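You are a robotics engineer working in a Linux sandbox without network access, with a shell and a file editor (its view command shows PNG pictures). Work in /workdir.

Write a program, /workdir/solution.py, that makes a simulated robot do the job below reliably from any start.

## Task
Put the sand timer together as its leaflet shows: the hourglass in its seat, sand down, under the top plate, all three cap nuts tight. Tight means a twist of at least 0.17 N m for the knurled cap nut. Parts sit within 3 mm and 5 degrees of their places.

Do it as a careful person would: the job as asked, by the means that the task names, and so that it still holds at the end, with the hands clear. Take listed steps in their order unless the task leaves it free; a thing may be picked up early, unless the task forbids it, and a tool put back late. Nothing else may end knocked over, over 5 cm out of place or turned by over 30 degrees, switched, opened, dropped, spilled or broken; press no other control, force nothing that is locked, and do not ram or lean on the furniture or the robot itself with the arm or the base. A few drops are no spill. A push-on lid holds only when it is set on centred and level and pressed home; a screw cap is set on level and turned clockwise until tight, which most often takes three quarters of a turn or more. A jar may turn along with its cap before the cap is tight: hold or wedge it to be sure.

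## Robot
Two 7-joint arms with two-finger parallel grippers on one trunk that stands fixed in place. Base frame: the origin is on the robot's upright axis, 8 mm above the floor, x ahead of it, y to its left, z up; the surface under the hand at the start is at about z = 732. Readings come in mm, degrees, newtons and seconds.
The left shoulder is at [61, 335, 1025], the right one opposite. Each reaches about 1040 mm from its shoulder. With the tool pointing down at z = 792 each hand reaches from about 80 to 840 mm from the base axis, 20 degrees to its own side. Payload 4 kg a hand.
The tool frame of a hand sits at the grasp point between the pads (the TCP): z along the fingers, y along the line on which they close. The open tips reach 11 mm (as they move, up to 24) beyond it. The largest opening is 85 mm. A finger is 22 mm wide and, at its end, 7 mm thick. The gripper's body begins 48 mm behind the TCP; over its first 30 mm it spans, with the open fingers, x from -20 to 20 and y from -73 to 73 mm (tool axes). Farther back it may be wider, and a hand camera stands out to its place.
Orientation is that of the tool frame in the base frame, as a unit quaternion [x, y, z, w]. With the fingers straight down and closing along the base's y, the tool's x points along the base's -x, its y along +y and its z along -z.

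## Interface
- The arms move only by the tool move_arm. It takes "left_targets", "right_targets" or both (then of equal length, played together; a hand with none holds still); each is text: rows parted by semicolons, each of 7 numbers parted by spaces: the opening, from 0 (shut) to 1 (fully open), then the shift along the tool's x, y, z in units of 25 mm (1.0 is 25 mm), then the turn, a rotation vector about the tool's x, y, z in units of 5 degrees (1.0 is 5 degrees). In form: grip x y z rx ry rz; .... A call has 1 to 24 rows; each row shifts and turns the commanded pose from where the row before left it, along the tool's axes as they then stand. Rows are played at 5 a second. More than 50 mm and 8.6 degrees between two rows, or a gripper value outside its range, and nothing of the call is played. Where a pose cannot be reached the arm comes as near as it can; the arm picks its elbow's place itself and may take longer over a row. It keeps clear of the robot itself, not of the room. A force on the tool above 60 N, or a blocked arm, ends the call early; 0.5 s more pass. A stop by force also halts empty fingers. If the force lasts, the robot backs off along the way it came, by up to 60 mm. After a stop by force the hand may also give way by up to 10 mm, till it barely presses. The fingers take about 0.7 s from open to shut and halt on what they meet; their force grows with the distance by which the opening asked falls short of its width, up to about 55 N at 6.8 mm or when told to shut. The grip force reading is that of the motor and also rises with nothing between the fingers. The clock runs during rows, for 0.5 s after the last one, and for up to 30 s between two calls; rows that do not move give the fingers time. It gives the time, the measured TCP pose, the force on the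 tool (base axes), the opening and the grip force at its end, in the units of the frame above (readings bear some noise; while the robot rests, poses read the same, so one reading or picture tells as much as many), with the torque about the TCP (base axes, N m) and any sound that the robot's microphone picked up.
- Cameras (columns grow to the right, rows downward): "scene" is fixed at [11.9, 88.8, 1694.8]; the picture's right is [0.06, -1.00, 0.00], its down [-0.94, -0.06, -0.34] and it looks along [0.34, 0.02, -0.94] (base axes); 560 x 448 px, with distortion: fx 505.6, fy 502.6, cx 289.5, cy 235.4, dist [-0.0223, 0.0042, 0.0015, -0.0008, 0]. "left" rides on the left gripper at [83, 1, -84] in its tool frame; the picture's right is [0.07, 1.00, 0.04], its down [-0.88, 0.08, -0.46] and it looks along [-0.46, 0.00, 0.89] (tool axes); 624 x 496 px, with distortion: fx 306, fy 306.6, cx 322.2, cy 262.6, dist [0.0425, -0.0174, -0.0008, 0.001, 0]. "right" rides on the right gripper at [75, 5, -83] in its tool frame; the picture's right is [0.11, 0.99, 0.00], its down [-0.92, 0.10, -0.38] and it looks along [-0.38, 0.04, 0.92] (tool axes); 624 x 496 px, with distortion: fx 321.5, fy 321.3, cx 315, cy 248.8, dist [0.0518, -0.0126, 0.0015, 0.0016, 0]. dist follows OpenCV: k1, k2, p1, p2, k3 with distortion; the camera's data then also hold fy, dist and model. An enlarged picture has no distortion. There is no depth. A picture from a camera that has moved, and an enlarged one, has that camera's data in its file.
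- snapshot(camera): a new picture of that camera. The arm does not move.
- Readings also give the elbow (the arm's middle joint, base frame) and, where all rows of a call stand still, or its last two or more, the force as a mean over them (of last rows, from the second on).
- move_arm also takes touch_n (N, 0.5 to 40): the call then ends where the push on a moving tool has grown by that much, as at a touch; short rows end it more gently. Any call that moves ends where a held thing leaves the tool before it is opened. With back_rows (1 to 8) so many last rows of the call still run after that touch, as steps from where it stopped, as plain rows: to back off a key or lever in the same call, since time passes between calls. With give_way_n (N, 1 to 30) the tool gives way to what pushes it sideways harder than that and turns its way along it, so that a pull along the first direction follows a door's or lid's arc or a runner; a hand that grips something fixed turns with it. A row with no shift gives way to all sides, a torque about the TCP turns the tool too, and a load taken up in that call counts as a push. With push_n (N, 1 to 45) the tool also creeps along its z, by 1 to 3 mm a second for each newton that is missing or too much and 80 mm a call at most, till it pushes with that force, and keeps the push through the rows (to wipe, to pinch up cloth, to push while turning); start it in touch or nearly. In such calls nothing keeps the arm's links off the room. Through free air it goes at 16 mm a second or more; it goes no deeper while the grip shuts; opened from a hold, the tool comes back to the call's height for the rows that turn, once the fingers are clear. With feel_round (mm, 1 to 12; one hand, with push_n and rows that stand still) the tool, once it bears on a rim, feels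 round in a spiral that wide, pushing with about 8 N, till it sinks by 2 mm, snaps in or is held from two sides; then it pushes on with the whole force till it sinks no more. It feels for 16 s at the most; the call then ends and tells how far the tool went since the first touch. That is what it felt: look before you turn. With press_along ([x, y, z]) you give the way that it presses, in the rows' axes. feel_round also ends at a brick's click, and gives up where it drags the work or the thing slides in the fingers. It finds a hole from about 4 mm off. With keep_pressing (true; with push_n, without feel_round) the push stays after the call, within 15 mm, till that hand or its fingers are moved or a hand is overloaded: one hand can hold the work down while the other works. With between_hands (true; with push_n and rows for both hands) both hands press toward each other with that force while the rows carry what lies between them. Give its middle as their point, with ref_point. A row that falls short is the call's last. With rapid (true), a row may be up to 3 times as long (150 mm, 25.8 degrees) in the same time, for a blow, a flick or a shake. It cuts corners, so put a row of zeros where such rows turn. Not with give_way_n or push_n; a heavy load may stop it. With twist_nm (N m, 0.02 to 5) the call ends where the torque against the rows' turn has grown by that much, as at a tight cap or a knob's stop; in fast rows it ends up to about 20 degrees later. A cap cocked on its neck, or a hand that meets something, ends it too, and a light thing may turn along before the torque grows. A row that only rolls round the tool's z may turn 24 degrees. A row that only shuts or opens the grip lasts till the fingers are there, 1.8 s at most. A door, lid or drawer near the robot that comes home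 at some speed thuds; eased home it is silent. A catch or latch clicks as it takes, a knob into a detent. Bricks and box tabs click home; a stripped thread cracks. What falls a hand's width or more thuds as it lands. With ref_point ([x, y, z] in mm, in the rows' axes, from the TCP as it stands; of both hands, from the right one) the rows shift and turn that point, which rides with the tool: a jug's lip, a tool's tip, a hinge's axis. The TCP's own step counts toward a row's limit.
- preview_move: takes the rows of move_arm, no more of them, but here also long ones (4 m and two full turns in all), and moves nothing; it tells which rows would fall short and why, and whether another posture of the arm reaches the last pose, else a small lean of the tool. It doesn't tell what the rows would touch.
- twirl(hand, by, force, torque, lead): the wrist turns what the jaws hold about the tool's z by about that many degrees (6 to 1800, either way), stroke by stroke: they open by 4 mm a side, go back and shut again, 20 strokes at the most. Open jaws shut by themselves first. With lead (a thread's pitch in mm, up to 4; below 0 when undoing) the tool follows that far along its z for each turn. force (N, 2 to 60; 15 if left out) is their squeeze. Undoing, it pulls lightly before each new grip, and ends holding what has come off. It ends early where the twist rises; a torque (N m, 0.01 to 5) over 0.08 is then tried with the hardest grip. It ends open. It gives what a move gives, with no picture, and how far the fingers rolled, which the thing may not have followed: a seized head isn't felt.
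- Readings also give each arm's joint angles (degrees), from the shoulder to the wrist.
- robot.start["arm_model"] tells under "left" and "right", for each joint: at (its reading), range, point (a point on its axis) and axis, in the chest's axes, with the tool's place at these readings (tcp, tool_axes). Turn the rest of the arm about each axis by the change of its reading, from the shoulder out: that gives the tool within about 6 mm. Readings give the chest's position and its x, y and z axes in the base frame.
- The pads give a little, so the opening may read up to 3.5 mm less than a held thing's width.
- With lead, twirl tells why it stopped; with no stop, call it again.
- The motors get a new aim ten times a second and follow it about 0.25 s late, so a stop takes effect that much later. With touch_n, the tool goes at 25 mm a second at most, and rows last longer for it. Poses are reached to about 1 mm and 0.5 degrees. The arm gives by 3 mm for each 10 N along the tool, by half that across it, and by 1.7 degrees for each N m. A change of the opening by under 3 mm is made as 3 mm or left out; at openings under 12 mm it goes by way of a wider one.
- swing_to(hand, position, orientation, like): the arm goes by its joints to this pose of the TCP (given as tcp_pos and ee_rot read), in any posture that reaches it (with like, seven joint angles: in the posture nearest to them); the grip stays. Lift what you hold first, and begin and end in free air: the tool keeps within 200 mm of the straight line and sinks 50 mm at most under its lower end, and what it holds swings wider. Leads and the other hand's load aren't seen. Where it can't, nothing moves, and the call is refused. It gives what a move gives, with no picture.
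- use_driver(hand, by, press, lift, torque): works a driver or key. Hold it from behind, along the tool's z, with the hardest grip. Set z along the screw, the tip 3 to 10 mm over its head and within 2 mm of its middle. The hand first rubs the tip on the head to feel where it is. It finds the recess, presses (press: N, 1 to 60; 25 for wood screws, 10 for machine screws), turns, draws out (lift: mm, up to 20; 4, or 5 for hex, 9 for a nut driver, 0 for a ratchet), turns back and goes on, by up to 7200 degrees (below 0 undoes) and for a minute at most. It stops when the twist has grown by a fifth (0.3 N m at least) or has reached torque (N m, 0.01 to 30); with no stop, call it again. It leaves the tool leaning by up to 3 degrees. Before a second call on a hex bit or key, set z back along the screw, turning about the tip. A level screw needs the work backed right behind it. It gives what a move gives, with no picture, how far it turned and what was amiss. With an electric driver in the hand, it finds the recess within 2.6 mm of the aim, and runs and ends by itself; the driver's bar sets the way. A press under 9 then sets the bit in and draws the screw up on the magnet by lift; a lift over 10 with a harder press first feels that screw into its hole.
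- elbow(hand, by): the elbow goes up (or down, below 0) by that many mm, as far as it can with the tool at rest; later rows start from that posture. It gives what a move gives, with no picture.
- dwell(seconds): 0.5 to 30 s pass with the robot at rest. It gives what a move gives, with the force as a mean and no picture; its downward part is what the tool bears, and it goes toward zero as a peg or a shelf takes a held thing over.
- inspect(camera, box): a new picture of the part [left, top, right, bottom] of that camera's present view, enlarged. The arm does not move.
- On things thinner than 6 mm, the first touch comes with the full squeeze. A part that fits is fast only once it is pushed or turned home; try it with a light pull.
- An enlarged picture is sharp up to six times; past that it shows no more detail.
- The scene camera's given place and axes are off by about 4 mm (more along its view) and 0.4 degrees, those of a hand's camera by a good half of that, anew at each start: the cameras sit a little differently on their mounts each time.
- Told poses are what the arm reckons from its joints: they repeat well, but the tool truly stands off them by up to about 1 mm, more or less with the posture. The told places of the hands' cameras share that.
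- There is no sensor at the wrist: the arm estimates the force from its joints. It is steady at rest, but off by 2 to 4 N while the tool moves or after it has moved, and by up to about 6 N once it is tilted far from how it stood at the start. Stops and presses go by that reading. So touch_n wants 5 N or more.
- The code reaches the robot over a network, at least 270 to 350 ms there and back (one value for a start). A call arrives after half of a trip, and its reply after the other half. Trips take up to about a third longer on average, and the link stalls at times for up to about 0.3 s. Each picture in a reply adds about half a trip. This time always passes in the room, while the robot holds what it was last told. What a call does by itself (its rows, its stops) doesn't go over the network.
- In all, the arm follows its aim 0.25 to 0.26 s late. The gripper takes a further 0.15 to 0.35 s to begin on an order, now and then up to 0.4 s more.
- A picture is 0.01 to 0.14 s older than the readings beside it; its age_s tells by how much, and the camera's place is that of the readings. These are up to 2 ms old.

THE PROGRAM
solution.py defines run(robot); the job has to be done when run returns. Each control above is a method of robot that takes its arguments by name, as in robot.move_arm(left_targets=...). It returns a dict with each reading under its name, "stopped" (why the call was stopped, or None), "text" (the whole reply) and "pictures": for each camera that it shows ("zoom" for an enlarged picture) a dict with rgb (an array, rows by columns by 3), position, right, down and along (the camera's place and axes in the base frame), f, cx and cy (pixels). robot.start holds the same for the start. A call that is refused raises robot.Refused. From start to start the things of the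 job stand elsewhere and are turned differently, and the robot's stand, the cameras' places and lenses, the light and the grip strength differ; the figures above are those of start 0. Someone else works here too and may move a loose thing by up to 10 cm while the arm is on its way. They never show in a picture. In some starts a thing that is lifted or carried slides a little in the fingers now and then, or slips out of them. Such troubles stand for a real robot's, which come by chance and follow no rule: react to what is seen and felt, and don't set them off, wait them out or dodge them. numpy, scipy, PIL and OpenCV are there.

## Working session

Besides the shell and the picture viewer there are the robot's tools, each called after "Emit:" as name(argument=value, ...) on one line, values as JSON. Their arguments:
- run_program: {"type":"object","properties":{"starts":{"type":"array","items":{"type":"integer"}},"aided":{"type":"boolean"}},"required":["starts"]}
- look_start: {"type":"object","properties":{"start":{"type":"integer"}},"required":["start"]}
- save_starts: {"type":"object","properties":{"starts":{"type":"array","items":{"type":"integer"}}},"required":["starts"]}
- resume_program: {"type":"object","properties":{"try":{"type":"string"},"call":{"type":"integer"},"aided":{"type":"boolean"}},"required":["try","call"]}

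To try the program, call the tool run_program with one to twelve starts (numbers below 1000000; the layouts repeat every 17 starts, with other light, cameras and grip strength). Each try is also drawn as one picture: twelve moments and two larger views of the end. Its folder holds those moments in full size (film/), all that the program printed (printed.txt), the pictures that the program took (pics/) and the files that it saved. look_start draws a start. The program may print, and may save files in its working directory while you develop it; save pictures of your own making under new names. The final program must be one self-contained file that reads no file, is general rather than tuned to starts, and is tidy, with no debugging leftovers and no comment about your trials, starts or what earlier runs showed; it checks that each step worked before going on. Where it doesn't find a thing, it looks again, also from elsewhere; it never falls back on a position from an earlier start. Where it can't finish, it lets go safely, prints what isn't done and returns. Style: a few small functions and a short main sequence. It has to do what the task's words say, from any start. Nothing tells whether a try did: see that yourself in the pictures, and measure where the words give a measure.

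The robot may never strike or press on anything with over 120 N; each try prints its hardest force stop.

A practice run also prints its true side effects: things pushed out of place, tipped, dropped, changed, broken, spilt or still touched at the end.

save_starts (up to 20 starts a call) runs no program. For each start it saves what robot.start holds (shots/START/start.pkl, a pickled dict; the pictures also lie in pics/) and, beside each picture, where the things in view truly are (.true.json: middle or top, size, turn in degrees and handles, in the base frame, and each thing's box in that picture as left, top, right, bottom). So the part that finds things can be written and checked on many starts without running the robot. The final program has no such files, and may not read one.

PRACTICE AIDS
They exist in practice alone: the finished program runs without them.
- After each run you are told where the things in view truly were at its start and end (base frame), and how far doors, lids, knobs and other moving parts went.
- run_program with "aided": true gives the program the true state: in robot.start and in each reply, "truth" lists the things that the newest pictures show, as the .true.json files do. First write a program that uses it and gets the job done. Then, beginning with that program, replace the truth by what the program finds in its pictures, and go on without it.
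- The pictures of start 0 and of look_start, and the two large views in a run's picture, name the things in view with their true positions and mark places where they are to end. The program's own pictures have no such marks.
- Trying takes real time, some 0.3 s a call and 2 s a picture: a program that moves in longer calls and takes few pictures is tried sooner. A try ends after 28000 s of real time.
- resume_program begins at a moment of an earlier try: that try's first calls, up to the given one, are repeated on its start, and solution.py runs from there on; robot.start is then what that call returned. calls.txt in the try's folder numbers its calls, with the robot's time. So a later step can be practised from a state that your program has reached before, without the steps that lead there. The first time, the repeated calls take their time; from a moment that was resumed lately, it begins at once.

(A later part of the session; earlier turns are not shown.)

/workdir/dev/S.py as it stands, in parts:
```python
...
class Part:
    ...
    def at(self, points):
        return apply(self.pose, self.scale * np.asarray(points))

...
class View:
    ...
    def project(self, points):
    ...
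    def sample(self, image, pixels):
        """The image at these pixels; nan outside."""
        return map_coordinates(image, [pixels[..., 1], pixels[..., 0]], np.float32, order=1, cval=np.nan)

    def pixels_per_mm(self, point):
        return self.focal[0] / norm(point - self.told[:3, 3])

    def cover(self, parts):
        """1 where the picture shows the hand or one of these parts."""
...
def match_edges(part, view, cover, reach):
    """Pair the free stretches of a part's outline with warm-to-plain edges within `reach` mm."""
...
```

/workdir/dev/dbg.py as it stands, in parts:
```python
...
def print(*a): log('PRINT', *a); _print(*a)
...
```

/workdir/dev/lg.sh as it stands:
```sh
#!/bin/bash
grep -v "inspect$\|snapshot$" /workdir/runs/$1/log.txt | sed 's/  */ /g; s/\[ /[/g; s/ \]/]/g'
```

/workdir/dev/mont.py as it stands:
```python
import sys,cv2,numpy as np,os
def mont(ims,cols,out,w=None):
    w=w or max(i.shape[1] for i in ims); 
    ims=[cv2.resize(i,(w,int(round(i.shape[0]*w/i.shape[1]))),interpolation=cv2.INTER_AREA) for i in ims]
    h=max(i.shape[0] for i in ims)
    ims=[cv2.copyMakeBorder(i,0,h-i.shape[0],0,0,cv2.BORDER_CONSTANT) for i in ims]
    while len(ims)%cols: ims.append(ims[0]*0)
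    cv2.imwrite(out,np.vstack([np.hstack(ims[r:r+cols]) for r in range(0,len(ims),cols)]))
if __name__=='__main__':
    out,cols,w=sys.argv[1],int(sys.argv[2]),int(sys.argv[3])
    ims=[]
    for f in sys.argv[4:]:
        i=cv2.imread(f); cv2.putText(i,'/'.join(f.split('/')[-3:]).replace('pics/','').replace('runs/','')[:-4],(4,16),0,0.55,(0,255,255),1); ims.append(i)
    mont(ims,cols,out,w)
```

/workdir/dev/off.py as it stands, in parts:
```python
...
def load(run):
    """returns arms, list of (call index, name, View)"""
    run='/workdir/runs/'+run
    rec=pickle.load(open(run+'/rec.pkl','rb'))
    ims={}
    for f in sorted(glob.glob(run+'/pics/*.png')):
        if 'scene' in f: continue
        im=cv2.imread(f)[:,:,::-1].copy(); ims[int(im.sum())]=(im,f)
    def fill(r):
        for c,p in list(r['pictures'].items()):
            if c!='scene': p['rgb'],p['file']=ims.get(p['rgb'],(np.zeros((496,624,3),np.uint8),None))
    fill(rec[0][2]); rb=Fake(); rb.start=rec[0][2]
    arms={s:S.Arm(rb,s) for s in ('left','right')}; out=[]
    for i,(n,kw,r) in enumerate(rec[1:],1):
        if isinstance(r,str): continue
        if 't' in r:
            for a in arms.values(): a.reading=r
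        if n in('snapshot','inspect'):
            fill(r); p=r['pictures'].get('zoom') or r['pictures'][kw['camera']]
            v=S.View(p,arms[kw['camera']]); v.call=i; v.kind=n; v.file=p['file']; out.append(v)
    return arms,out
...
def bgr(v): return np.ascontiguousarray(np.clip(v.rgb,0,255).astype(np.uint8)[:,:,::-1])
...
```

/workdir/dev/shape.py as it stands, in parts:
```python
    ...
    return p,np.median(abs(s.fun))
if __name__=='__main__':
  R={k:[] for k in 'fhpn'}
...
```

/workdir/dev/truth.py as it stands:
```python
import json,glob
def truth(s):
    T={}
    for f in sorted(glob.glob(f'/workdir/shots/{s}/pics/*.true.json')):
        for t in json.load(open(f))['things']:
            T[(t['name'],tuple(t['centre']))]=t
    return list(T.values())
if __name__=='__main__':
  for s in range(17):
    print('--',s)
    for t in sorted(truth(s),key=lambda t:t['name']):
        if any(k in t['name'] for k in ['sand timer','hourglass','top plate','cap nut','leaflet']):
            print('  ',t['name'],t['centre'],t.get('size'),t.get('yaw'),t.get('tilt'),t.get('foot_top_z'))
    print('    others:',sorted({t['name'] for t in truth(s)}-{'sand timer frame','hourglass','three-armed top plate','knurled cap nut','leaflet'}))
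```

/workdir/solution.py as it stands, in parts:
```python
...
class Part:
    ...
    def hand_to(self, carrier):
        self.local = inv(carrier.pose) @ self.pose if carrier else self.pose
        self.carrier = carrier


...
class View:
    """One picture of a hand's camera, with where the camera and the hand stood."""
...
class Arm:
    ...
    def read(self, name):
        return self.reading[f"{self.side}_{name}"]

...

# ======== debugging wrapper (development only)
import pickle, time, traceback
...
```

View /tmp/a.png

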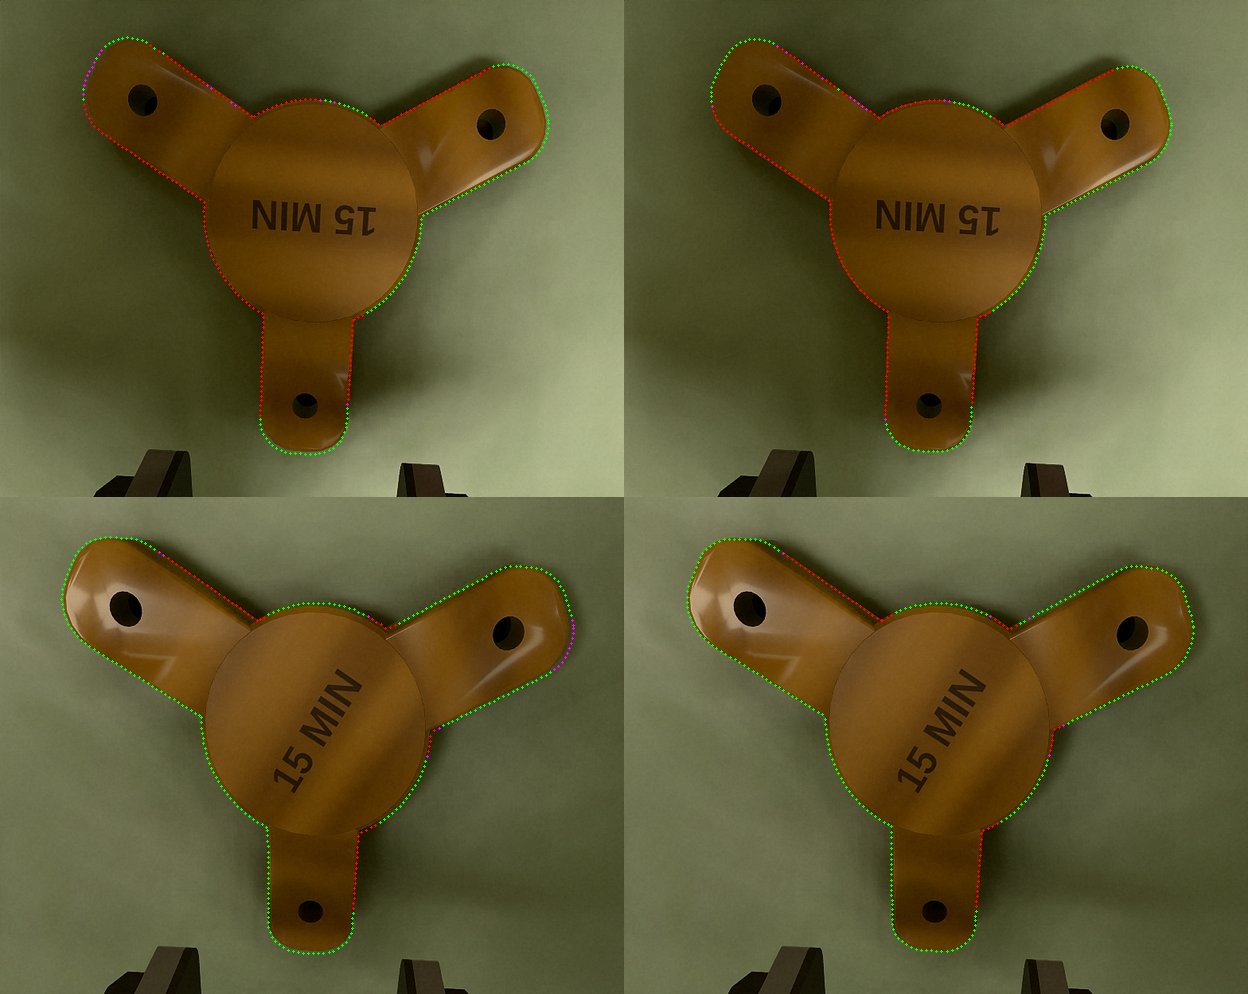

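```bash
cd /workdir && dev/lg.sh 017_start35 | grep -v "ERR\|survey\|park\|pick>creep\|tighten_nut>creep\|gap_under" | awk '/FIT top plate 1/{f=1} f' | sed 's/ ez [0-9.]*//; s/ q7 [-0-9.]*//; s/put_nut>mount>//; s/ s0\.9[0-9]*//; s/\[0\. -*0\. -*0\.\]//' | cut -c1-150 | awk '/held thing left/{if(!s){s=NR}} {a[NR]=$0} END{for(i=s-12;i<=NR&&i<s+105;i++)print a[i]}'
```

```text
176 set_down>creep l t509 [365.0, 179.8, 778.5] h-30.0 l0.2 F [-1.9, -0.5, 0.1] w 19.9 87.9
177 set_down>feel l t512 [365.1, 178.7, 759.9] h-30.1 l-0.2 F [-1.5, -1.2, 1.4] w 19.9 87.3 stopped in row 15 (left hand): TOUCH t
 FEEL [0.79 1.24 19.9] [-0.34 -0.38 -0.03]
178 set_down>let_go>jaws l t514 [365.1, 178.7, 759.9] h-30.1 l-0.2 F [-1.3, -0.9, 1.1] w 31.6 0.0
179 set_down>let_go l t517 [365.7, 179.7, 849.8] h-30.0 l-0.2 F [-0.6, -0.9, -0.8] w 31.6 0.1
181 pick>travel r t528 [363.0, 177.9, 978.7] h60.4 l0.0 F [1.0, 0.3, 0.4] w 37.5 0.1
 FIT cap nut 1 q0.98 d [-0.51 -1.45 0.]  at [363.85 179.6 733.11] -120.0
 FIT cap nut 1 q0.80 d [0.03 0.04 0.]  at [363.87 179.56 733.11] -120.0
190 pick>jaws r t547 [363.7, 179.1, 759.6] h59.9 l0.0 F [0.6, 1.1, 0.6] w 19.9 88.0
191 pick r t549 [364.5, 179.0, 810.0] h59.7 l0.0 F [1.3, 0.5, -0.7] w 19.9 87.8
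 FIT cap nut held 1 q1.00 d [0.02 -0.29 0.]  at [0.46 -0.38 26.49] -120.2
193 put_nut>carry>travel r t552 [453.5, 3.1, 977.4] h28.9 l0.3 F [1.0, -0.3, 0.4] w 0.0 57.8 heard: thud stopped in row 12 (right hand): the held thin
PRINT Trouble: the right arm did not arrive: stopped in row 12 (right hand): the held thing left the tool; the commanded pose is now the measured one.
194 make_safe>let_go>jaws r t554 [453.5, 3.2, 977.2] h28.9 l0.2 F [0.5, 1.1, 0.2] w 10.9 0.1
195 make_safe>let_go r t555 [453.5, 2.9, 978.4] h28.9 l0.2 F [0.4, 1.2, 0.3] w 10.9 0.0
197 make_safe>let_go>jaws l t561 [380.3, 520.9, 1079.7] h60.1 l-0.1 F [-1.3, -0.5, 0.3] w 42.3 0.1
198 make_safe>let_go l t562 [380.3, 520.9, 1079.7] h60.1 l-0.1 F [-1.4, -0.4, 0.2] w 42.3 0.0
 FIT frame 8 q0.75 d [0. 0.19 0.] [0. 0. 1.24] at [482.33 -50.07 733.1] 115.2
 FIT cap nut 8 q0.98 d [-0.58 0.04 0.]  at [396.92 -202.46 733.1] 0.0
 FIT cap nut 8 q0.89 d [-0.5 0.7 0.]  at [529.5 85.7 733.1] 0.0
219 pick>travel r t607 [397.2, -203.3, 978.5] h14.8 l-0.0 F [2.0, -0.3, -0.2] w 38.1 0.2
 FIT cap nut 1 q1.00 d [0.48 0.42 0.]  at [396.57 -202.99 733.1] -165.0
 FIT cap nut 1 q1.00 d [-0.38 -0.2 0.]  at [396.89 -202.7 733.1] -165.0
228 pick>jaws r t626 [396.3, -202.9, 759.8] h14.9 l-0.4 F [1.8, 1.1, 0.8] w 19.9 87.9
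229 pick r t628 [396.6, -202.9, 809.7] h14.9 l-0.4 F [1.8, 0.0, 0.0] w 19.9 87.7
 FIT cap nut held 1 q1.00 d [-0.35 -0.17 0.] [-0. -0. 0.] at [1.13 -0.25 26.69] -165.0
231 put_nut>carry>travel r t631 [465.1, -15.6, 976.0] h25.2 l-0.3 F [1.1, 0.4, 0.3] w 19.9 87.5
 FIT frame 1 q1.00 d [-1.01 -0.34 0.] [0. 0. 0.48] at [481.29 -50.32 733.1] -4.3
233 look r t634 [464.4, -15.8, 933.9] h25.5 l-0.4 F [0.7, 0.6, 1.7] w 19.9 87.9
 FIT frame 1 q1.00 d [0.34 0.03 0.] [0. 0. 0.02] at [481.64 -50.32 733.1] -4.3
 FIT cap nut held 1 q1.00 d [0.15 0.26 0.] [-0. -0. 0.] at [0.98 0.01 26.69] -154.4
236 sunk>creep r t636 [465.6, -20.6, 928.7] h25.5 l-0.4 F [0.4, 0.5, 0.2] w 19.9 87.8
237 sunk>creep r t638 [466.6, -19.8, 923.0] h26.1 l-0.4 F [1.4, 0.6, 1.4] w 19.9 88.0
238 sunk>feel r t641 [466.8, -19.2, 912.6] h26.1 l-0.4 F [0.1, 0.4, 1.0] w 19.9 88.0 stopped in row 11 (right hand): TOUCH 
 FEEL [1.03 -0.32 10.19] [-0.08 -0.03 -0.45]
239 look r t642 [463.5, -16.7, 936.6] h25.7 l-0.3 F [1.1, 0.1, -0.5] w 19.9 88.0
 FIT frame 1 q1.00 d [-0.37 0.07 0.] [0. 0. 0.05] at [481.28 -50.22 733.1] -4.2
 FIT cap nut held 1 q1.00 d [0.7 -0.02 0.] [-0. -0. 0.] at [0.28 -0.01 27.5] -154.3
242 sunk>creep r t645 [465.2, -15.5, 929.6] h25.5 l-0.5 F [0.6, 0.7, 0.7] w 19.9 87.5
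243 sunk>creep r t646 [463.9, -16.0, 923.0] h25.7 l-0.3 F [1.4, 0.3, 0.7] w 19.9 87.9
244 sunk>feel r t650 [463.8, -15.7, 909.2] h25.7 l-0.3 F [0.5, 0.1, 1.1] w 19.9 87.7 stopped in row 13 (right hand): TOUCH 
 FEEL [-0.51 -0.44 14.4] [-0.1 0.08 0.08]
245 let_go>jaws r t652 [464.5, -16.3, 909.3] h25.7 l-0.3 F [-0.2, 0.7, 0.6] w 31.6 0.1
246 let_go r t654 [464.2, -16.0, 978.3] h25.7 l-0.3 F [0.0, 1.0, -0.6] w 31.6 0.1
 FIT frame 1 q1.00 d [-0.49 0.37 0.] [0. 0. 0.08] at [480.81 -49.82 733.1] -4.1
 FIT cap nut 1 q1.00 d [0.04 0. 0.]  at [-19.15 33.1 149.13] -154.1
249 tighten_nut>travel r t657 [464.2, -15.3, 977.2] h38.4 l-0.1 F [1.4, 1.0, 0.2] w 31.6 0.0
 FIT frame 1 q1.00 d [-0.02 -0.01 0.] [0. 0. 0.06] at [480.8 -49.83 733.1] -4.1
251 tighten_nut>plan_hold>reaches preview_move left hand would fall short: row 3, 4 (row 3: the arm would meet the other arm; short by 106.0 mm and 11
252 tighten_nut>plan_hold>reaches preview_move left hand would fall short: row 3, 4 (row 3: the arm would meet the other arm; short by 87.0 mm and 9.0
253 tighten_nut>plan_hold>reaches preview_move left hand would fall short: row 3 (row 3: the arm would meet the other arm; short by 26.0 mm and 3.0 de
254 tighten_nut>plan_hold>reaches preview_move left hand would fall short: row 3, 4 (row 3: the arm would meet the other arm; short by 80.0 mm and 10.
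255 tighten_nut>plan_hold>reaches preview_move every row is in reach
256 tighten_nut l t664 [374.0, -107.8, 977.7] h16.1 l65.6 F [-2.3, -1.3, 0.7] w 26.3 0.1
 FIT frame 1 q1.00 d [0. 0.01 0.] [0. 0. -0.01] at [480.8 -49.82 733.1] -4.1
262 tighten_nut>jaws l t680 [448.3, -85.1, 812.8] h15.9 l65.1 F [-2.0, -0.8, 2.6] w 8.7 87.5
 FIT frame 1 q0.99 d [0.1 -0.1 0.] [0. 0. 0.1] at [480.9 -49.92 733.1] -4.0
268 tighten_nut>screw r t751 [464.4, -16.5, 906.8] h-142.1 l-0.0 F [0.6, 1.3, 0.3] w 29.7 0.1 fingers rolled: 900.0 strokes: 6
 FIT frame 1 q0.95 d [-0.06 -0.25 0.] [0. 0. -0.17] at [480.82 -50.17 733.1] -4.2
 FIT cap nut 1 q1.00 d [-0.03 0.06 -1.58]  at [-19.06 33.08 147.55] -154.2
276 tighten_nut>screw r t827 [464.9, -15.9, 906.0] h-141.7 l-0.9 F [2.0, 0.3, 1.2] w 29.7 0.2 fingers rolled: 900.0 strokes: 6
 FIT frame 1 q0.95 d [0.04 -0.06 0.] [0. 0. -0.31] at [480.85 -50.23 733.1] -4.5
 FIT cap nut 1 q1.00 d [-0.02 0.02 -1.66]  at [-19.03 33.06 145.89] -154.5
284 tighten_nut>screw r t870 [466.3, -16.0, 905.4] h-38.3 l-0.1 F [0.9, 0.9, 0.6] w 29.1 0.1 fingers rolled: 303.0 strokes: 4 stopped: the twist at th
 FIT frame 1 q0.98 d [0.7 -0.55 0.] [0. 0. -1.88] at [481.5 -50.84 733.1] -6.3
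 FIT cap nut 1 q1.00 d [0.01 -0.04 -0.17]  at [-19.06 33.09 145.72] -156.3
288 tighten_nut>let_go>jaws l t876 [448.4, -85.1, 812.7] h15.9 l65.0 F [-1.6, -1.3, 1.3] w 20.4 0.1
289 tighten_nut>let_go l t879 [368.7, -107.4, 850.7] h15.9 l65.0 F [-1.2, -0.7, 2.0] w 19.9 0.0
291 pick>travel r t887 [528.9, 85.8, 977.8] h45.0 l-0.2 F [0.8, 0.4, 0.7] w 37.2 0.2
 FIT cap nut 1 q1.00 d [0.2 -0.44 0.]  at [529.05 85.88 733.1] -135.0
 FIT cap nut 1 q0.88 d [0.03 0.09 0.]  at [529.09 85.79 733.1] -135.0
300 pick>jaws r t906 [529.0, 86.1, 760.1] h44.9 l0.0 F [1.0, 1.0, 1.1] w 19.9 87.3
301 pick r t907 [528.2, 86.2, 810.9] h44.9 l0.1 F [1.2, 0.6, -0.8] w 19.9 87.8
 FIT cap nut held 1 q1.00 d [-0.33 -0.35 -0.] [-0. -0. -0.] at [0.17 -0.18 27.] -135.0
303 put_nut>carry>travel r t911 [457.8, -82.5, 979.0] h38.5 l0.5 F [1.9, 0.5, 0.9] w 19.9 87.9
 FIT frame 1 q1.00 d [0.25 0.14 0.] [0. 0. 0.09] at [481.76 -50.72 733.1] -6.2
305 look r t914 [458.7, -81.7, 937.2] h38.6 l0.1 F [1.3, 1.4, 0.8] w 19.9 87.9
 FIT frame 1 q0.99 d [0.17 -0.02 0.] [0. 0. -0.02] at [481.93 -50.76 733.1] -6.3
 FIT cap nut held 1 q1.00 d [0.05 0.09 0.] [-0. -0. -0.] at [0.12 -0.09 27.] -141.3
308 sunk>creep r t916 [462.3, -85.1, 928.9] h38.6 l0.1 F [1.1, -0.1, 0.1] w 19.9 87.9
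309 sunk>creep r t918 [461.4, -84.4, 922.5] h38.6 l0.1 F [1.1, 1.1, 0.0] w 19.9 87.9
310 sunk>feel r t921 [461.9, -84.9, 913.0] h38.6 l0.1 F [0.8, 0.9, 0.6] w 19.9 87.8 stopped in row 10 (right hand): TOUCH 
 FEEL [0.08 0.08 10.1] [-0.04 0.12 0.01]
311 look r t922 [459.0, -81.9, 937.0] h38.5 l-0.3 F [1.3, 1.0, -0.1] w 19.9 87.2
 FIT frame 1 q0.99 d [-0.11 0.2 0.] [0. 0. 0.02] at [481.84 -50.55 733.1] -6.2
 FIT cap nut held 1 q1.00 d [0.62 -0.03 0.] [-0. -0. -0.] at [-0.5 -0.13 27.9] -141.4
314 sunk>creep r t925 [459.1, -80.9, 929.8] h39.2 l0.1 F [1.6, 1.0, 1.2] w 19.9 87.9
315 sunk>creep r t926 [460.1, -81.2, 923.8] h38.5 l0.1 F [1.0, 1.6, 0.5] w 19.9 87.5
316 sunk>feel r t929 [460.1, -81.2, 912.9] h38.5 l0.1 F [0.2, 1.2, 1.0] w 19.9 87.5 stopped in row 11 (right hand): TOUCH 
 FEEL [0.3 0.34 11.1] [-0.04 0.12 0.14]
317 look r t931 [459.8, -81.2, 936.5] h38.5 l-0.3 F [0.4, 0.7, -0.6] w 19.9 87.8
 FIT frame 1 q1.00 d [0.16 0.23 0.] [0. 0. -0.01] at [482.03 -50.34 733.1] -6.3
 FIT cap nut held 1 q1.00 d [-0.03 -0.26 0.] [-0. -0. -0.] at [-0.47 -0.38 27.9] -141.4
320 sunk>creep r t933 [458.7, -81.7, 930.4] h38.5 l-0.1 F [0.9, 1.1, 0.0] w 19.9 87.8
321 sunk>creep r t935 [458.7, -81.5, 923.9] h38.6 l0.4 F [1.6, 0.3, 0.1] w 19.9 88.0
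322 sunk>feel r t938 [459.0, -81.6, 912.8] h38.6 l0.4 F [1.4, 1.4, 1.1] w 19.9 87.8 stopped in row 11 (right hand): TOUCH 
 FEEL [0.25 -0.24 11.2] [-0.26 0.41 0.02]
323 look r t940 [459.5, -80.9, 937.0] h38.5 l0.0 F [0.9, 1.0, -0.1] w 19.9 87.6
 FIT frame 1 q1.00 d [-0.07 -0.47 0.] [0. 0. 0.03] at [481.91 -50.8 733.1] -6.2
 FIT cap nut held 1 q1.00 d [0.43 0.29 0.] [-0. -0. -0.] at [-0.9 -0.1 27.9] -141.4
326 sunk>creep r t942 [461.9, -80.4, 929.9] h39.2 l-0.1 F [1.8, 1.6, -0.6] w 19.9 87.4
327 sunk>creep r t944 [460.5, -80.1, 923.7] h38.6 l-0.0 F [1.7, 0.9, 1.2] w 19.9 88.0
328 sunk>feel r t947 [460.4, -80.2, 912.8] h38.6 l-0.1 F [1.4, 0.8, 1.2] w 19.9 88.2 stopped in row 12 (right hand): TOUCH 
 FEEL [-0.44 -0.47 11.2] [0.29 -0.13 0.05]
329 look r t948 [460.1, -81.7, 937.6] h38.5 l0.1 F [0.9, 0.0, 0.5] w 19.9 87.8
 FIT frame 1 q1.00 d [0.07 0.29 0.] [0. 0. -0.01] at [482.01 -50.52 733.1] -6.2
 FIT cap nut held 1 q1.00 d [-0.94 -0.12 0.] [-0. -0. -0.] at [0.04 -0.22 27.9] -141.4
332 sunk>creep r t951 [460.1, -82.3, 929.4] h38.5 l-0.0 F [0.3, 0.9, 0.7] w 19.9 87.2
333 sunk>creep r t952 [460.4, -81.9, 924.5] h38.5 l-0.0 F [0.4, 0.7, 0.1] w 19.9 87.6
334 sunk>feel r t955 [460.2, -81.8, 913.0] h38.5 l-0.0 F [0.4, 0.7, 1.2] w 19.9 87.4 stopped in row 11 (right hand): TOUCH 
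 FEEL [0.38 -0.61 11.] [0.15 -0.06 0.15]
335 look r t957 [460.0, -82.1, 937.3] h39.2 l0.1 F [1.2, 1.0, -0.1] w 19.9 87.4
 FIT frame 1 q0.99 d [-0.05 -0.13 0.] [0. 0. -0.05] at [481.95 -50.64 733.1] -6.3
 FIT cap nut held 1 q1.00 d [0.62 -0.11 0.] [-0. -0. -0.] at [-0.59 -0.32 27.9] -140.8
338 sunk>creep r t959 [458.5, -79.6, 929.5] h38.5 l0.1 F [0.4, 1.4, 0.9] w 19.9 87.3
339 sunk>creep r t961 [459.6, -80.5, 923.8] h38.5 l0.1 F [0.9, 0.3, 0.8] w 19.9 87.2
340 sunk>feel r t964 [459.3, -80.5, 912.8] h38.5 l0.1 F [0.1, 0.6, 1.6] w 19.9 87.9 stopped in row 11 (right hand): TOUCH 
```

View /workdir/runs/017_start35/film.png

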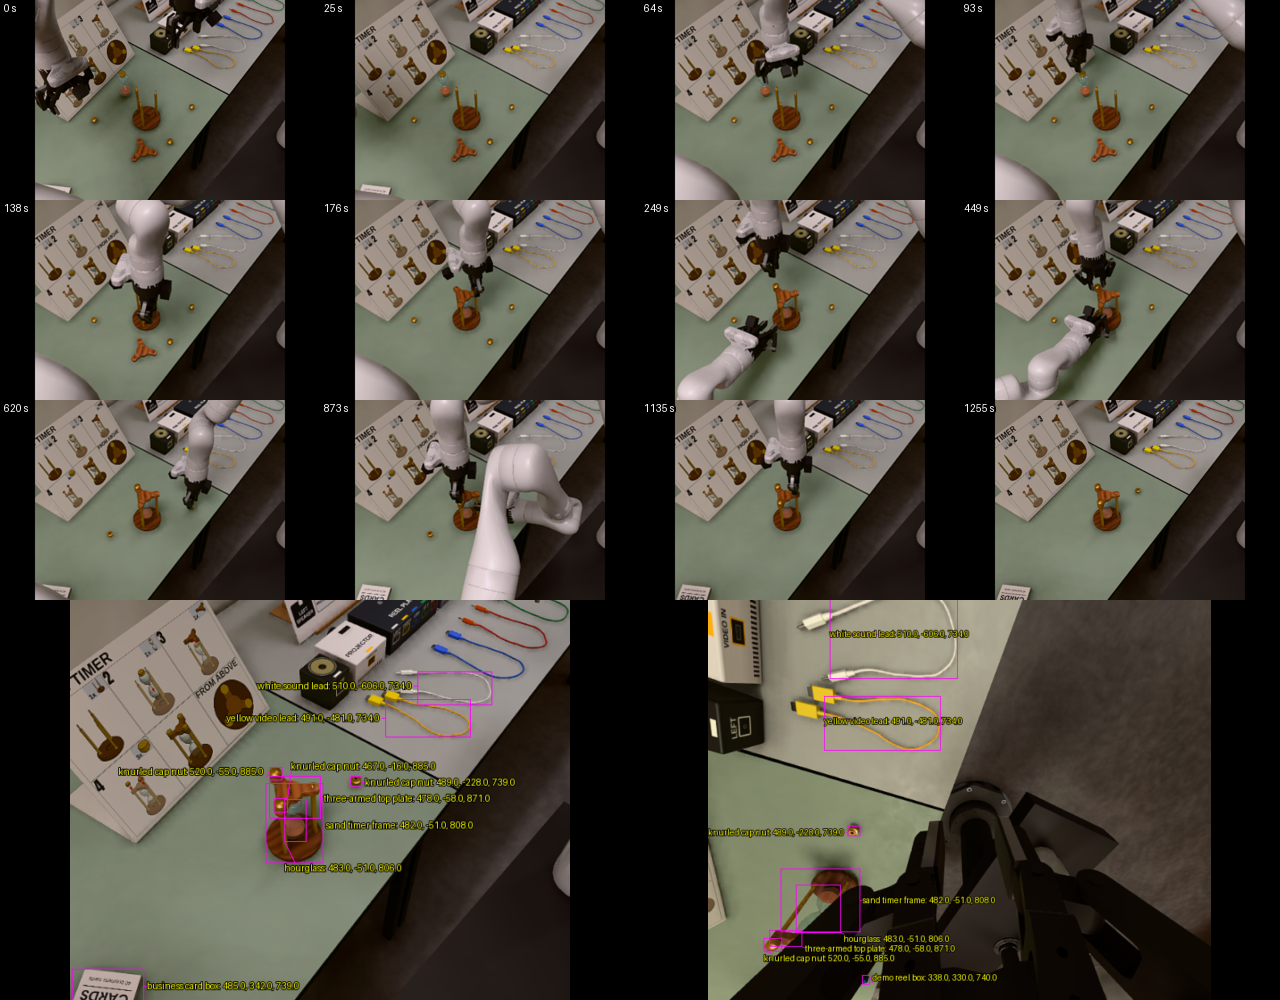

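```bash
cd /workdir && dev/lg.sh 017_start35 | grep "FIT cap nut\|PRINT\|thud\|pick>jaws" | tail -32 | grep -v "held" | cut -c1-170; cat > dev/t8.py <<'E'
from off import *
run=sys.argv[1]; calls=[int(c) for c in sys.argv[3:]]; w=int(sys.argv[2])
arms,V=load(run)
ims=[]
for c in calls:
    v=min([v for v in V if v.call>=c],key=lambda v:v.call); im=bgr(v); cv2.putText(im,str(v.call),(5,40),0,1.3,(255,255,0),2); ims.append(cv2.resize(im,(w,int(w*496/624)),interpolation=cv2.INTER_AREA))
n=1248//w
while len(ims)%n: ims.append(ims[0]*0)
cv2.imwrite('/tmp/a.png',np.vstack([np.hstack(ims[i:i+n]) for i in range(0,len(ims),n)]))
print([v.call for v in V if v.kind=='inspect'][-12:])
E
python3 dev/t8.py 017_start35 312 220 224 230 235 292 296 302 307 380 384 470 480
```

```text
PRINT Trouble: the cap nut does not go into its place.
 FIT cap nut 8 q0.97 d [0.52 0.26 0.] [0. 0. 0.] at [490.52 -222.24 733.1] 0.0 s0.956
 FIT cap nut 1 q0.98 d [-0.16 0.39 0.] [0. 0. 0.] at [490.78 -222.57 733.1] -165.0 s0.956
 FIT cap nut 1 q1.00 d [-0.36 -0.25 0.] [0. 0. 0.] at [491.06 -222.24 733.1] -165.0 s0.956
389 pick>jaws r t1060 [490.9, -222.5, 759.4] h14.6 l-0.1 F [1.4, 0.5, 1.1] w 19.6 87.4 q7 -15.9 ez 1332.0
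PRINT Trouble: the cap nut does not go into its place.
 FIT cap nut 8 q0.94 d [0.48 0.51 0.] [0. 0. 0.] at [402.98 -201.99 733.1] 0.0 s0.956
 FIT cap nut 1 q1.00 d [-0.01 0.67 0.] [0. 0. 0.] at [403.16 -202.64 733.1] -165.0 s0.956
 FIT cap nut 1 q1.00 d [-0.13 -0.19 0.] [0. 0. 0.] at [403.23 -202.42 733.1] -165.0 s0.956
480 pick>jaws r t1222 [402.8, -202.6, 759.1] h14.9 l0.2 F [1.9, 1.2, 0.8] w 19.9 87.8 q7 -42.2 ez 1348.0
PRINT Trouble: the cap nut is not where it was expected.
PRINT Not done: put nut 3 on, tighten nut 3.
[414, 419, 420, 425, 426, 431, 432, 437, 438, 472, 476, 482]
```

View /tmp/a.png

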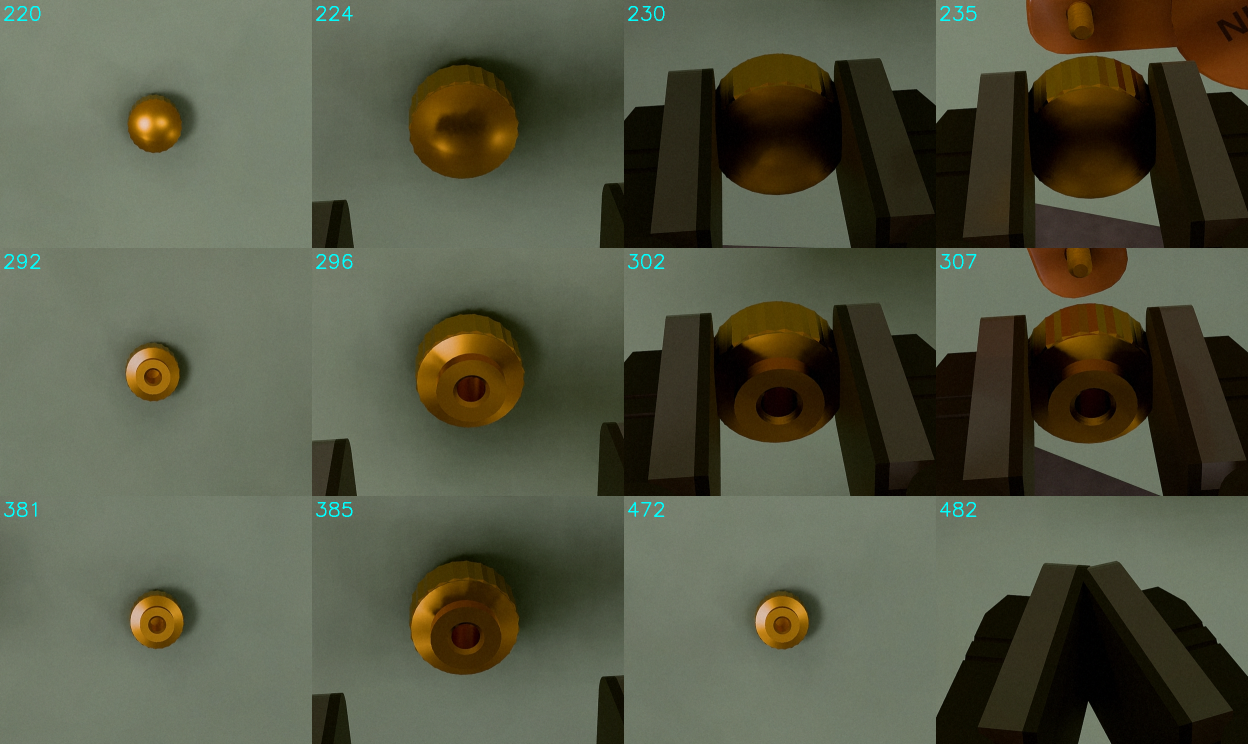

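```bash
cd /workdir && f() { sed 's/ ez [0-9.]*//; s/ q7 [-0-9.]*//; s/put_nut>mount>//; s/ s0\.9[0-9]*//; s/\[-*0\. -*0\. -*0\.\]//' | cut -c1-170; }; dev/lg.sh 017_start35 | grep -B8 "row 11 (right hand): the held" | grep -v ERR | f | head -12; echo; dev/lg.sh 017_start35 | tail -19 | f; dev/lg.sh 017_start35 | grep "held 1" | awk '{print $2,$3,$(NF-4),$(NF-3),$(NF-2)}' | uniq | head -24 | tr '\n' ';'; cat runs/017_start35/printed.txt
```

```text
350 sunk>creep r t977 [461.3, -79.3, 929.9] h38.5 l0.1 F [0.9, 0.2, 0.3] w 19.9 87.5
351 sunk>creep r t978 [462.5, -79.6, 924.5] h38.5 l0.2 F [0.7, 0.5, 1.0] w 19.9 87.2
352 sunk>feel r t981 [462.3, -80.0, 913.3] h38.5 l0.1 F [1.0, -0.1, 0.9] w 19.9 87.5 stopped in row 11 (right hand): TOUCH 
 FEEL [0. 0.74 10.7] [-0.4 0.12 0.18]
PRINT Trouble: the cap nut does not go into its place.
353 make_safe>set_down>carry>travel r t983 [488.2, -221.9, 977.9] h38.6 l-0.1 F [1.3, 1.1, -0.5] w 19.9 88.0
354 make_safe>set_down>creep r t986 [489.0, -221.5, 926.3] h38.6 l-0.1 F [1.3, 1.1, 0.2] w 0.0 57.8 heard: thud stopped in row 11 (right hand): the held thing left the to
PRINT Trouble: the right arm did not arrive: stopped in row 11 (right hand): the held thing left the tool; the commanded pose is now the measured one.

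 ERR [-0.47 0.06 0.67] [0.34 0.04 -0.06]
480 pick>jaws r t1222 [402.8, -202.6, 759.1] h14.9 l0.2 F [1.9, 1.2, 0.8] w 19.9 87.8
481 pick r t1224 [402.7, -202.2, 809.7] h14.9 l0.0 F [0.9, 0.4, 0.1] w 19.6 79.5
 FIT cap nut held 1 q0.37 d [1.29 -0.25 0.]  at [-0.89 -0.16 26.] -165.0
PRINT Trouble: the cap nut is not where it was expected.
483 make_safe>set_down>carry>travel r t1227 [493.7, -227.8, 979.4] h15.1 l0.1 F [1.0, 1.6, 1.2] w 18.8 79.9
484 make_safe>set_down>creep r t1233 [490.8, -228.0, 861.8] h14.9 l0.2 F [1.1, 0.3, 1.5] w 18.5 80.3
485 make_safe>set_down>creep r t1237 [489.0, -227.7, 778.6] h14.9 l0.2 F [0.5, 0.4, 1.0] w 18.5 79.8
 ERR [-2.97 -0.77 0.5] [0. 0. -0.01]
486 make_safe>set_down>feel r t1242 [488.8, -227.0, 754.3] h14.9 l0.2 F [1.4, 0.9, 2.6] w 18.5 80.2 stopped in row 20 (right hand): TOUCH 
 FEEL [-3.05 -1.36 24.8] [0. 0. -0.01]
487 make_safe>set_down>let_go>jaws r t1244 [489.0, -226.1, 755.4] h14.9 l0.2 F [-0.1, 2.4, 3.5] w 29.1 0.0
488 make_safe>set_down>let_go r t1247 [489.3, -228.0, 844.4] h14.9 l0.2 F [1.5, 0.8, 0.4] w 29.1 0.1
489 make_safe>park>travel r t1251 [379.6, -520.3, 1080.7] h-60.1 l0.1 F [1.8, -0.2, 0.7] w 29.1 0.0
490 make_safe>let_go>jaws l t1252 [382.0, 519.8, 1082.6] h60.7 l0.3 F [-2.8, -0.4, 0.1] w 85.1 0.0
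491 make_safe>let_go l t1253 [382.0, 519.8, 1082.6] h60.7 l0.3 F [-2.9, -0.3, 0.2] w 85.1 0.0
492 make_safe>park>travel l t1255 [382.0, 519.8, 1082.6] h60.7 l0.3 F [-2.7, -0.4, 0.0] w 85.1 0.1
PRINT Not done: put nut 3 on, tighten nut 3.
real 1593.3061940670013 cpu 21.824545292
hourglass held [-0.18 0.48 137.7];hourglass held [-0.29 0.19 137.72];hourglass held [-0.19 0.16 137.63];hourglass held [0.49 0.15 138.03];top plate [38.69 0.02 26.39];top plate [38.7 0.07 26.07];cap nut [1.3 -0.07 26.6];cap nut [0.77 -0.17 26.6];cap nut [0.99 -0.07 27.2];cap nut [0.03 0.15 26.7];cap nut [0.46 -0.38 26.49];cap nut [1.13 -0.25 26.69];cap nut [0.98 0.01 26.69];cap nut [0.28 -0.01 27.5];cap nut [0.17 -0.18 27.];cap nut [0.12 -0.09 27.];cap nut [-0.5 -0.13 27.9];cap nut [-0.47 -0.38 27.9];cap nut [-0.9 -0.1 27.9];cap nut [0.04 -0.22 27.9];cap nut [-0.59 -0.32 27.9];cap nut [-0.32 -0.07 27.9];cap nut [-0.63 0.12 27.9];cap nut [0.48 -0.06 26.3];Trouble: the right arm did not arrive: stopped in row 12 (right hand): the held thing left the tool; the commanded pose is now the measured one.
Trouble: the cap nut does not go into its place.
Trouble: the right arm did not arrive: stopped in row 11 (right hand): the held thing left the tool; the commanded pose is now the measured one.
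Trouble: the cap nut does not go into its place.
Trouble: the cap nut is not where it was expected.
Not done: put nut 3 on, tighten nut 3.
```

```bash
cd /workdir && ls runs/017_start35/pics | tail -5; ls runs/017_start35/film; ls runs/017_start35; python3 - <<'E'
import pickle
rec=pickle.load(open('/workdir/runs/017_start35/rec.pkl','rb'))
print(rec[193][2]['text']); print(rec[193][2].keys()); print(rec[481][2]['pictures'].keys())
E
for r in 017_start3 017_start35 017_start34 015_start0 015_start1 015_start3; do echo $r; dev/lg.sh $r | grep "sunk>feel" -A1 | grep FEEL | awk '{print $4}' | tr '\n' ' '; echo; done
```

```text
522_zoom.png
526_zoom.json
526_zoom.png
532_zoom.json
532_zoom.png
00_0s.png
01_25s.png
02_64s.png
03_93s.png
04_138s.png
05_176s.png
06_249s.png
07_449s.png
08_620s.png
09_873s.png
10_1135s.png
11_1255s.png
calls.txt
film
film.png
log.txt
pics
printed.txt
rec.pkl
solution.py
t: 552.2
left_tcp_pos: [380.4, 520.7, 1079.7]
left_ee_rot: [0.866, 0.501, 0.0, 0.001]
left_wrist_force: [-0.3, -1.3, 1.0]
left_ft_torque: [0.06, 0.05, 0.02]
left_gripper_width: 31.6
left_grip_force: 0.0
left_joint angles: [-22.6, 8.3, 10.1, 91.2, -1.6, 80.5, -27.2]
left_elbow: [114.9, 359.1, 1441.0]
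right_tcp_pos: [453.5, 3.1, 977.4]
right_ee_rot: [0.968, 0.249, 0.003, 0.001]
right_wrist_force: [1.0, -0.3, 0.4]
right_ft_torque: [0.06, 0.04, -0.1]
right_gripper_width: 0.0
right_grip_force: 57.8
right_joint angles: [32.8, 31.6, -12.6, 77.2, 7.2, 71.6, -17.0]
right_elbow: [247.1, -216.0, 1384.0]
right joints allow a turn about the tool's z of: [210.0, -230.0]
chest position: [0.0, -0.2, 1024.7]
chest axes: [[1.0, 0.0002, -0.0001], [-0.0002, 1.0, 0.0002], [0.0001, -0.0002, 1.0]]
heard: thud
stopped in row 12 (right hand): the held thing left the tool; the commanded pose is now the measured one
dict_keys(['stopped', 'text', 't', 'left_tcp_pos', 'left_ee_rot', 'left_wrist_force', 'left_ft_torque', 'left_gripper_width', 'left_grip_force', 'left_joint angles', 'left_elbow', 'right_tcp_pos', 'right_ee_rot', 'right_wrist_force', 'right_ft_torque', 'right_gripper_width', 'right_grip_force', 'right_joint angles', 'right_elbow', "right joints allow a turn about the tool's z of", 'chest position', 'chest axes', 'heard', 'stopped in row 12 (right hand)', 'pictures'])
dict_keys([])
017_start3
11.1] 16.03] 30.93] 9.72] 13.9] 9.93] 13.2] 9.92] 13.81] 
017_start35
10.87] 15.87] 30.1] 10.4] 14.1] 10.19] 14.4] 10.1] 11.1] 11.2] 11.2] 11.] 11.2] 11.1] 10.7] 10.] 11.3] 11.] 11.1] 11.] 11.1] 11.] 11.1] 
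017_start34
11.87] 17.03] 
015_start0

015_start1

015_start3
```

```bash
cd /workdir && cat > dev/replay.py <<'E'
"""replay a run with its own solution.py; dump inputs of each fit -> fits.pkl"""
import pickle,glob,os,sys,cv2,numpy as np,types
def replay(run):
    d='/workdir/runs/'+run
    if os.path.exists(d+'/fits.pkl'): return pickle.load(open(d+'/fits.pkl','rb'))
    rec=pickle.load(open(d+'/rec.pkl','rb')); ims={}
    for f in sorted(glob.glob(d+'/pics/*.png')):
        im=cv2.imread(f)[:,:,::-1].copy(); ims[int(im.sum())]=im
    def fill(r):
        for c,p in r['pictures'].items(): p['rgb']=ims.get(p['rgb'],np.zeros((496,624,3),np.uint8))
        return r
    class R:
        class Refused(Exception): pass
        start=fill(rec[0][2]); i=0
        def __getattr__(s,n):
            def call(**kw):
                R.i+=1; assert rec[R.i][0]==n,(R.i,n,rec[R.i][0])
                if isinstance(rec[R.i][2],str): raise R.Refused(rec[R.i][2])
                return fill(rec[R.i][2])
            return call
    M=types.ModuleType('M'); sys.modules['M']=M
    exec(open(d+'/solution.py').read().split('# ======== debugging')[0],M.__dict__)
    init=M.View.__init__
    def vi(s,*a): init(s,*a); s.call=R.i
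    M.View.__init__=vi; out=[]; f0=M.fit
    def fit(part,views,scene,*a,**k):
        e=dict(kind=part.kind.name,held=isinstance(part.carrier,M.Arm),on=isinstance(part.carrier,M.Part),calls=[v.call for v in views],err={v.arm.side:v.arm.camera_error for v in views},args=a,kw=k,index=[p is part for p in scene].index(True),
               scene=[(p.kind.name,p.pose,p.scale,p.carrier is part) for p in scene])
        e['q']=f0(part,views,scene,*a,**k); e['after']=part.pose; out.append(e); return e['q']
    M.fit=fit; M.print=lambda *a:None
    try: M.run(R())
    except Exception as e: print(run,'replay ended',repr(e))
    pickle.dump(out,open(d+'/fits.pkl','wb')); return out
def cases(run):
    import off; S=off.S; F=replay(run); arms,V=off.load(run); V={v.call:v for v in V}
    K={k.name:k for k in (S.FRAME,S.HOURGLASS,S.PLATE,S.NUT)}
    for e in F:
        for s,er in e['err'].items(): arms[s].camera_error=er
        scene=[S.Part(K[n],p,s) for n,p,s,r in e['scene']]; part=scene[e['index']]
        for p,x in zip(scene,e['scene']):
            if x[3]: p.hand_to(part)
        yield e,part,[V[c] for c in e['calls']],scene
if __name__=='__main__':
    for r in sys.argv[1:]: print(r,len(replay(r)))
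E
nproc; cd dev; for r in 015_start0 015_start1 015_start3 016_start47 016_start49 017_start3 017_start34 017_start35; do python3 replay.py $r & done; wait
```

```text
2
016_start49 replay ended IndexError('list index out of range')
016_start49 12
016_start47 replay ended IndexError('list index out of range')
016_start47 12
015_start3 50
015_start1 50
015_start0 67
017_start34 50
017_start35 126
017_start3 122
```

```bash
cd /workdir/dev && cat > t9.py <<'E'
from off import *
from replay import cases
rows=[]
for run in '015_start0 015_start1 016_start47 016_start49 017_start3 017_start34 017_start35'.split():
    for e,part,views,scene in cases(run):
        if len(views)>1 or e['q']<0.38: continue
        v=views[0]; part.local=e['after']
        pts,n,ed,f,tol=S.match_edges(part,v,v.cover(scene),1.2); px=v.project(part.at(pts)); z=v.pixels_per_mm(part.place)
        c=cv2.blur(v.colour,(3,3)); g=lambda o:np.stack([v.sample(c[...,k],px+o*n) for k in range(3)],-1)
        i,o=g(-max(3,.7*z)),g(max(4,.9*z)); ok=np.isfinite(i+o).all(1)
        rows.append((run,e['kind'],e['calls'][0],e['q'],i[ok],o[ok]))
pickle.dump(rows,open('/tmp/rows.pkl','wb'))
E
python3 t9.py; cat > t10.py <<'E'
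import pickle,numpy as np
rows=pickle.load(open('/tmp/rows.pkl','rb'))
np.set_printoptions(precision=3,suppress=True,linewidth=200)
for w in ([1,-.5,-.5],[1,-.7,-.3],[1,-.85,-.15],[1,-1,0]):
    W=lambda c:c@w/np.maximum(c.sum(-1)+.3,1.5)
    print(w)
    for k in ('frame','hourglass','top plate','cap nut'):
        R=[r for r in rows if r[1]==k]
        i=np.concatenate([W(r[4]) for r in R]); o=np.concatenate([W(r[5]) for r in R])
        print('  ',k,len(R),'inner',np.percentile(i,[2,10,50]),'outer',np.percentile(o,[50,90,98,99.5]),'diff',np.percentile(i-o,[2,10,50]))
r=[r for r in rows if r[0]=='017_start34' and r[2]==74][0]
print(np.hstack([r[4],r[5]])[::25])
E
python3 t10.py
```

```text
[1, -0.5, -0.5]
   frame 165 inner [0.057 0.145 0.258] outer [0.011 0.04  0.074 0.106] diff [0.041 0.126 0.238]
   hourglass 35 inner [0.017 0.062 0.247] outer [-0.004  0.034  0.116  0.191] diff [0.005 0.081 0.238]
   top plate 46 inner [0.067 0.147 0.284] outer [0.019 0.075 0.108 0.125] diff [0.048 0.124 0.245]
   cap nut 97 inner [0.149 0.218 0.316] outer [0.006 0.042 0.064 0.076] diff [0.122 0.194 0.305]
[1, -0.7, -0.3]
   frame 165 inner [0.049 0.119 0.221] outer [0.009 0.027 0.054 0.09 ] diff [0.039 0.106 0.206]
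   hourglass 35 inner [0.015 0.055 0.208] outer [-0.006  0.028  0.105  0.169] diff [0.004 0.074 0.205]
   top plate 46 inner [0.056 0.13  0.246] outer [0.015 0.052 0.077 0.09 ] diff [0.041 0.111 0.218]
   cap nut 97 inner [0.113 0.174 0.258] outer [0.005 0.025 0.043 0.054] diff [0.094 0.157 0.25 ]
[1, -0.85, -0.15]
   frame 165 inner [0.041 0.096 0.192] outer [0.008 0.019 0.043 0.081] diff [0.035 0.088 0.182]
   hourglass 35 inner [0.014 0.051 0.172] outer [-0.007  0.025  0.096  0.153] diff [0.004 0.066 0.176]
   top plate 46 inner [0.049 0.115 0.217] outer [0.012 0.036 0.054 0.067] diff [0.035 0.1   0.197]
   cap nut 97 inner [0.087 0.138 0.214] outer [0.004 0.016 0.031 0.041] diff [0.071 0.128 0.208]
[1, -1, 0]
   frame 165 inner [0.032 0.074 0.163] outer [0.006 0.014 0.036 0.073] diff [0.028 0.068 0.157]
   hourglass 35 inner [0.012 0.044 0.137] outer [-0.008  0.021  0.089  0.137] diff [0.004 0.057 0.144]
   top plate 46 inner [0.04  0.099 0.187] outer [0.008 0.022 0.035 0.045] diff [0.029 0.088 0.175]
   cap nut 97 inner [0.058 0.099 0.174] outer [0.003 0.01  0.022 0.03 ] diff [0.049 0.095 0.17 ]
[[0.492 0.298 0.008 0.281 0.23  0.01 ]
 [0.55  0.341 0.027 0.323 0.284 0.047]
 [0.672 0.41  0.017 0.432 0.425 0.262]
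 [0.837 0.525 0.055 0.476 0.447 0.31 ]
 [0.51  0.278 0.01  0.402 0.36  0.194]
 [0.685 0.484 0.184 0.653 0.646 0.545]
 [0.665 0.39  0.019 0.281 0.229 0.006]
 [1.108 0.768 0.553 0.716 0.68  0.657]
 [0.877 0.526 0.016 0.326 0.295 0.076]
 [0.88  0.611 0.235 0.878 0.876 0.863]
 [0.558 0.319 0.006 0.338 0.287 0.019]
 [0.552 0.446 0.204 0.53  0.504 0.331]
 [0.741 0.45  0.055 0.318 0.284 0.082]]
```

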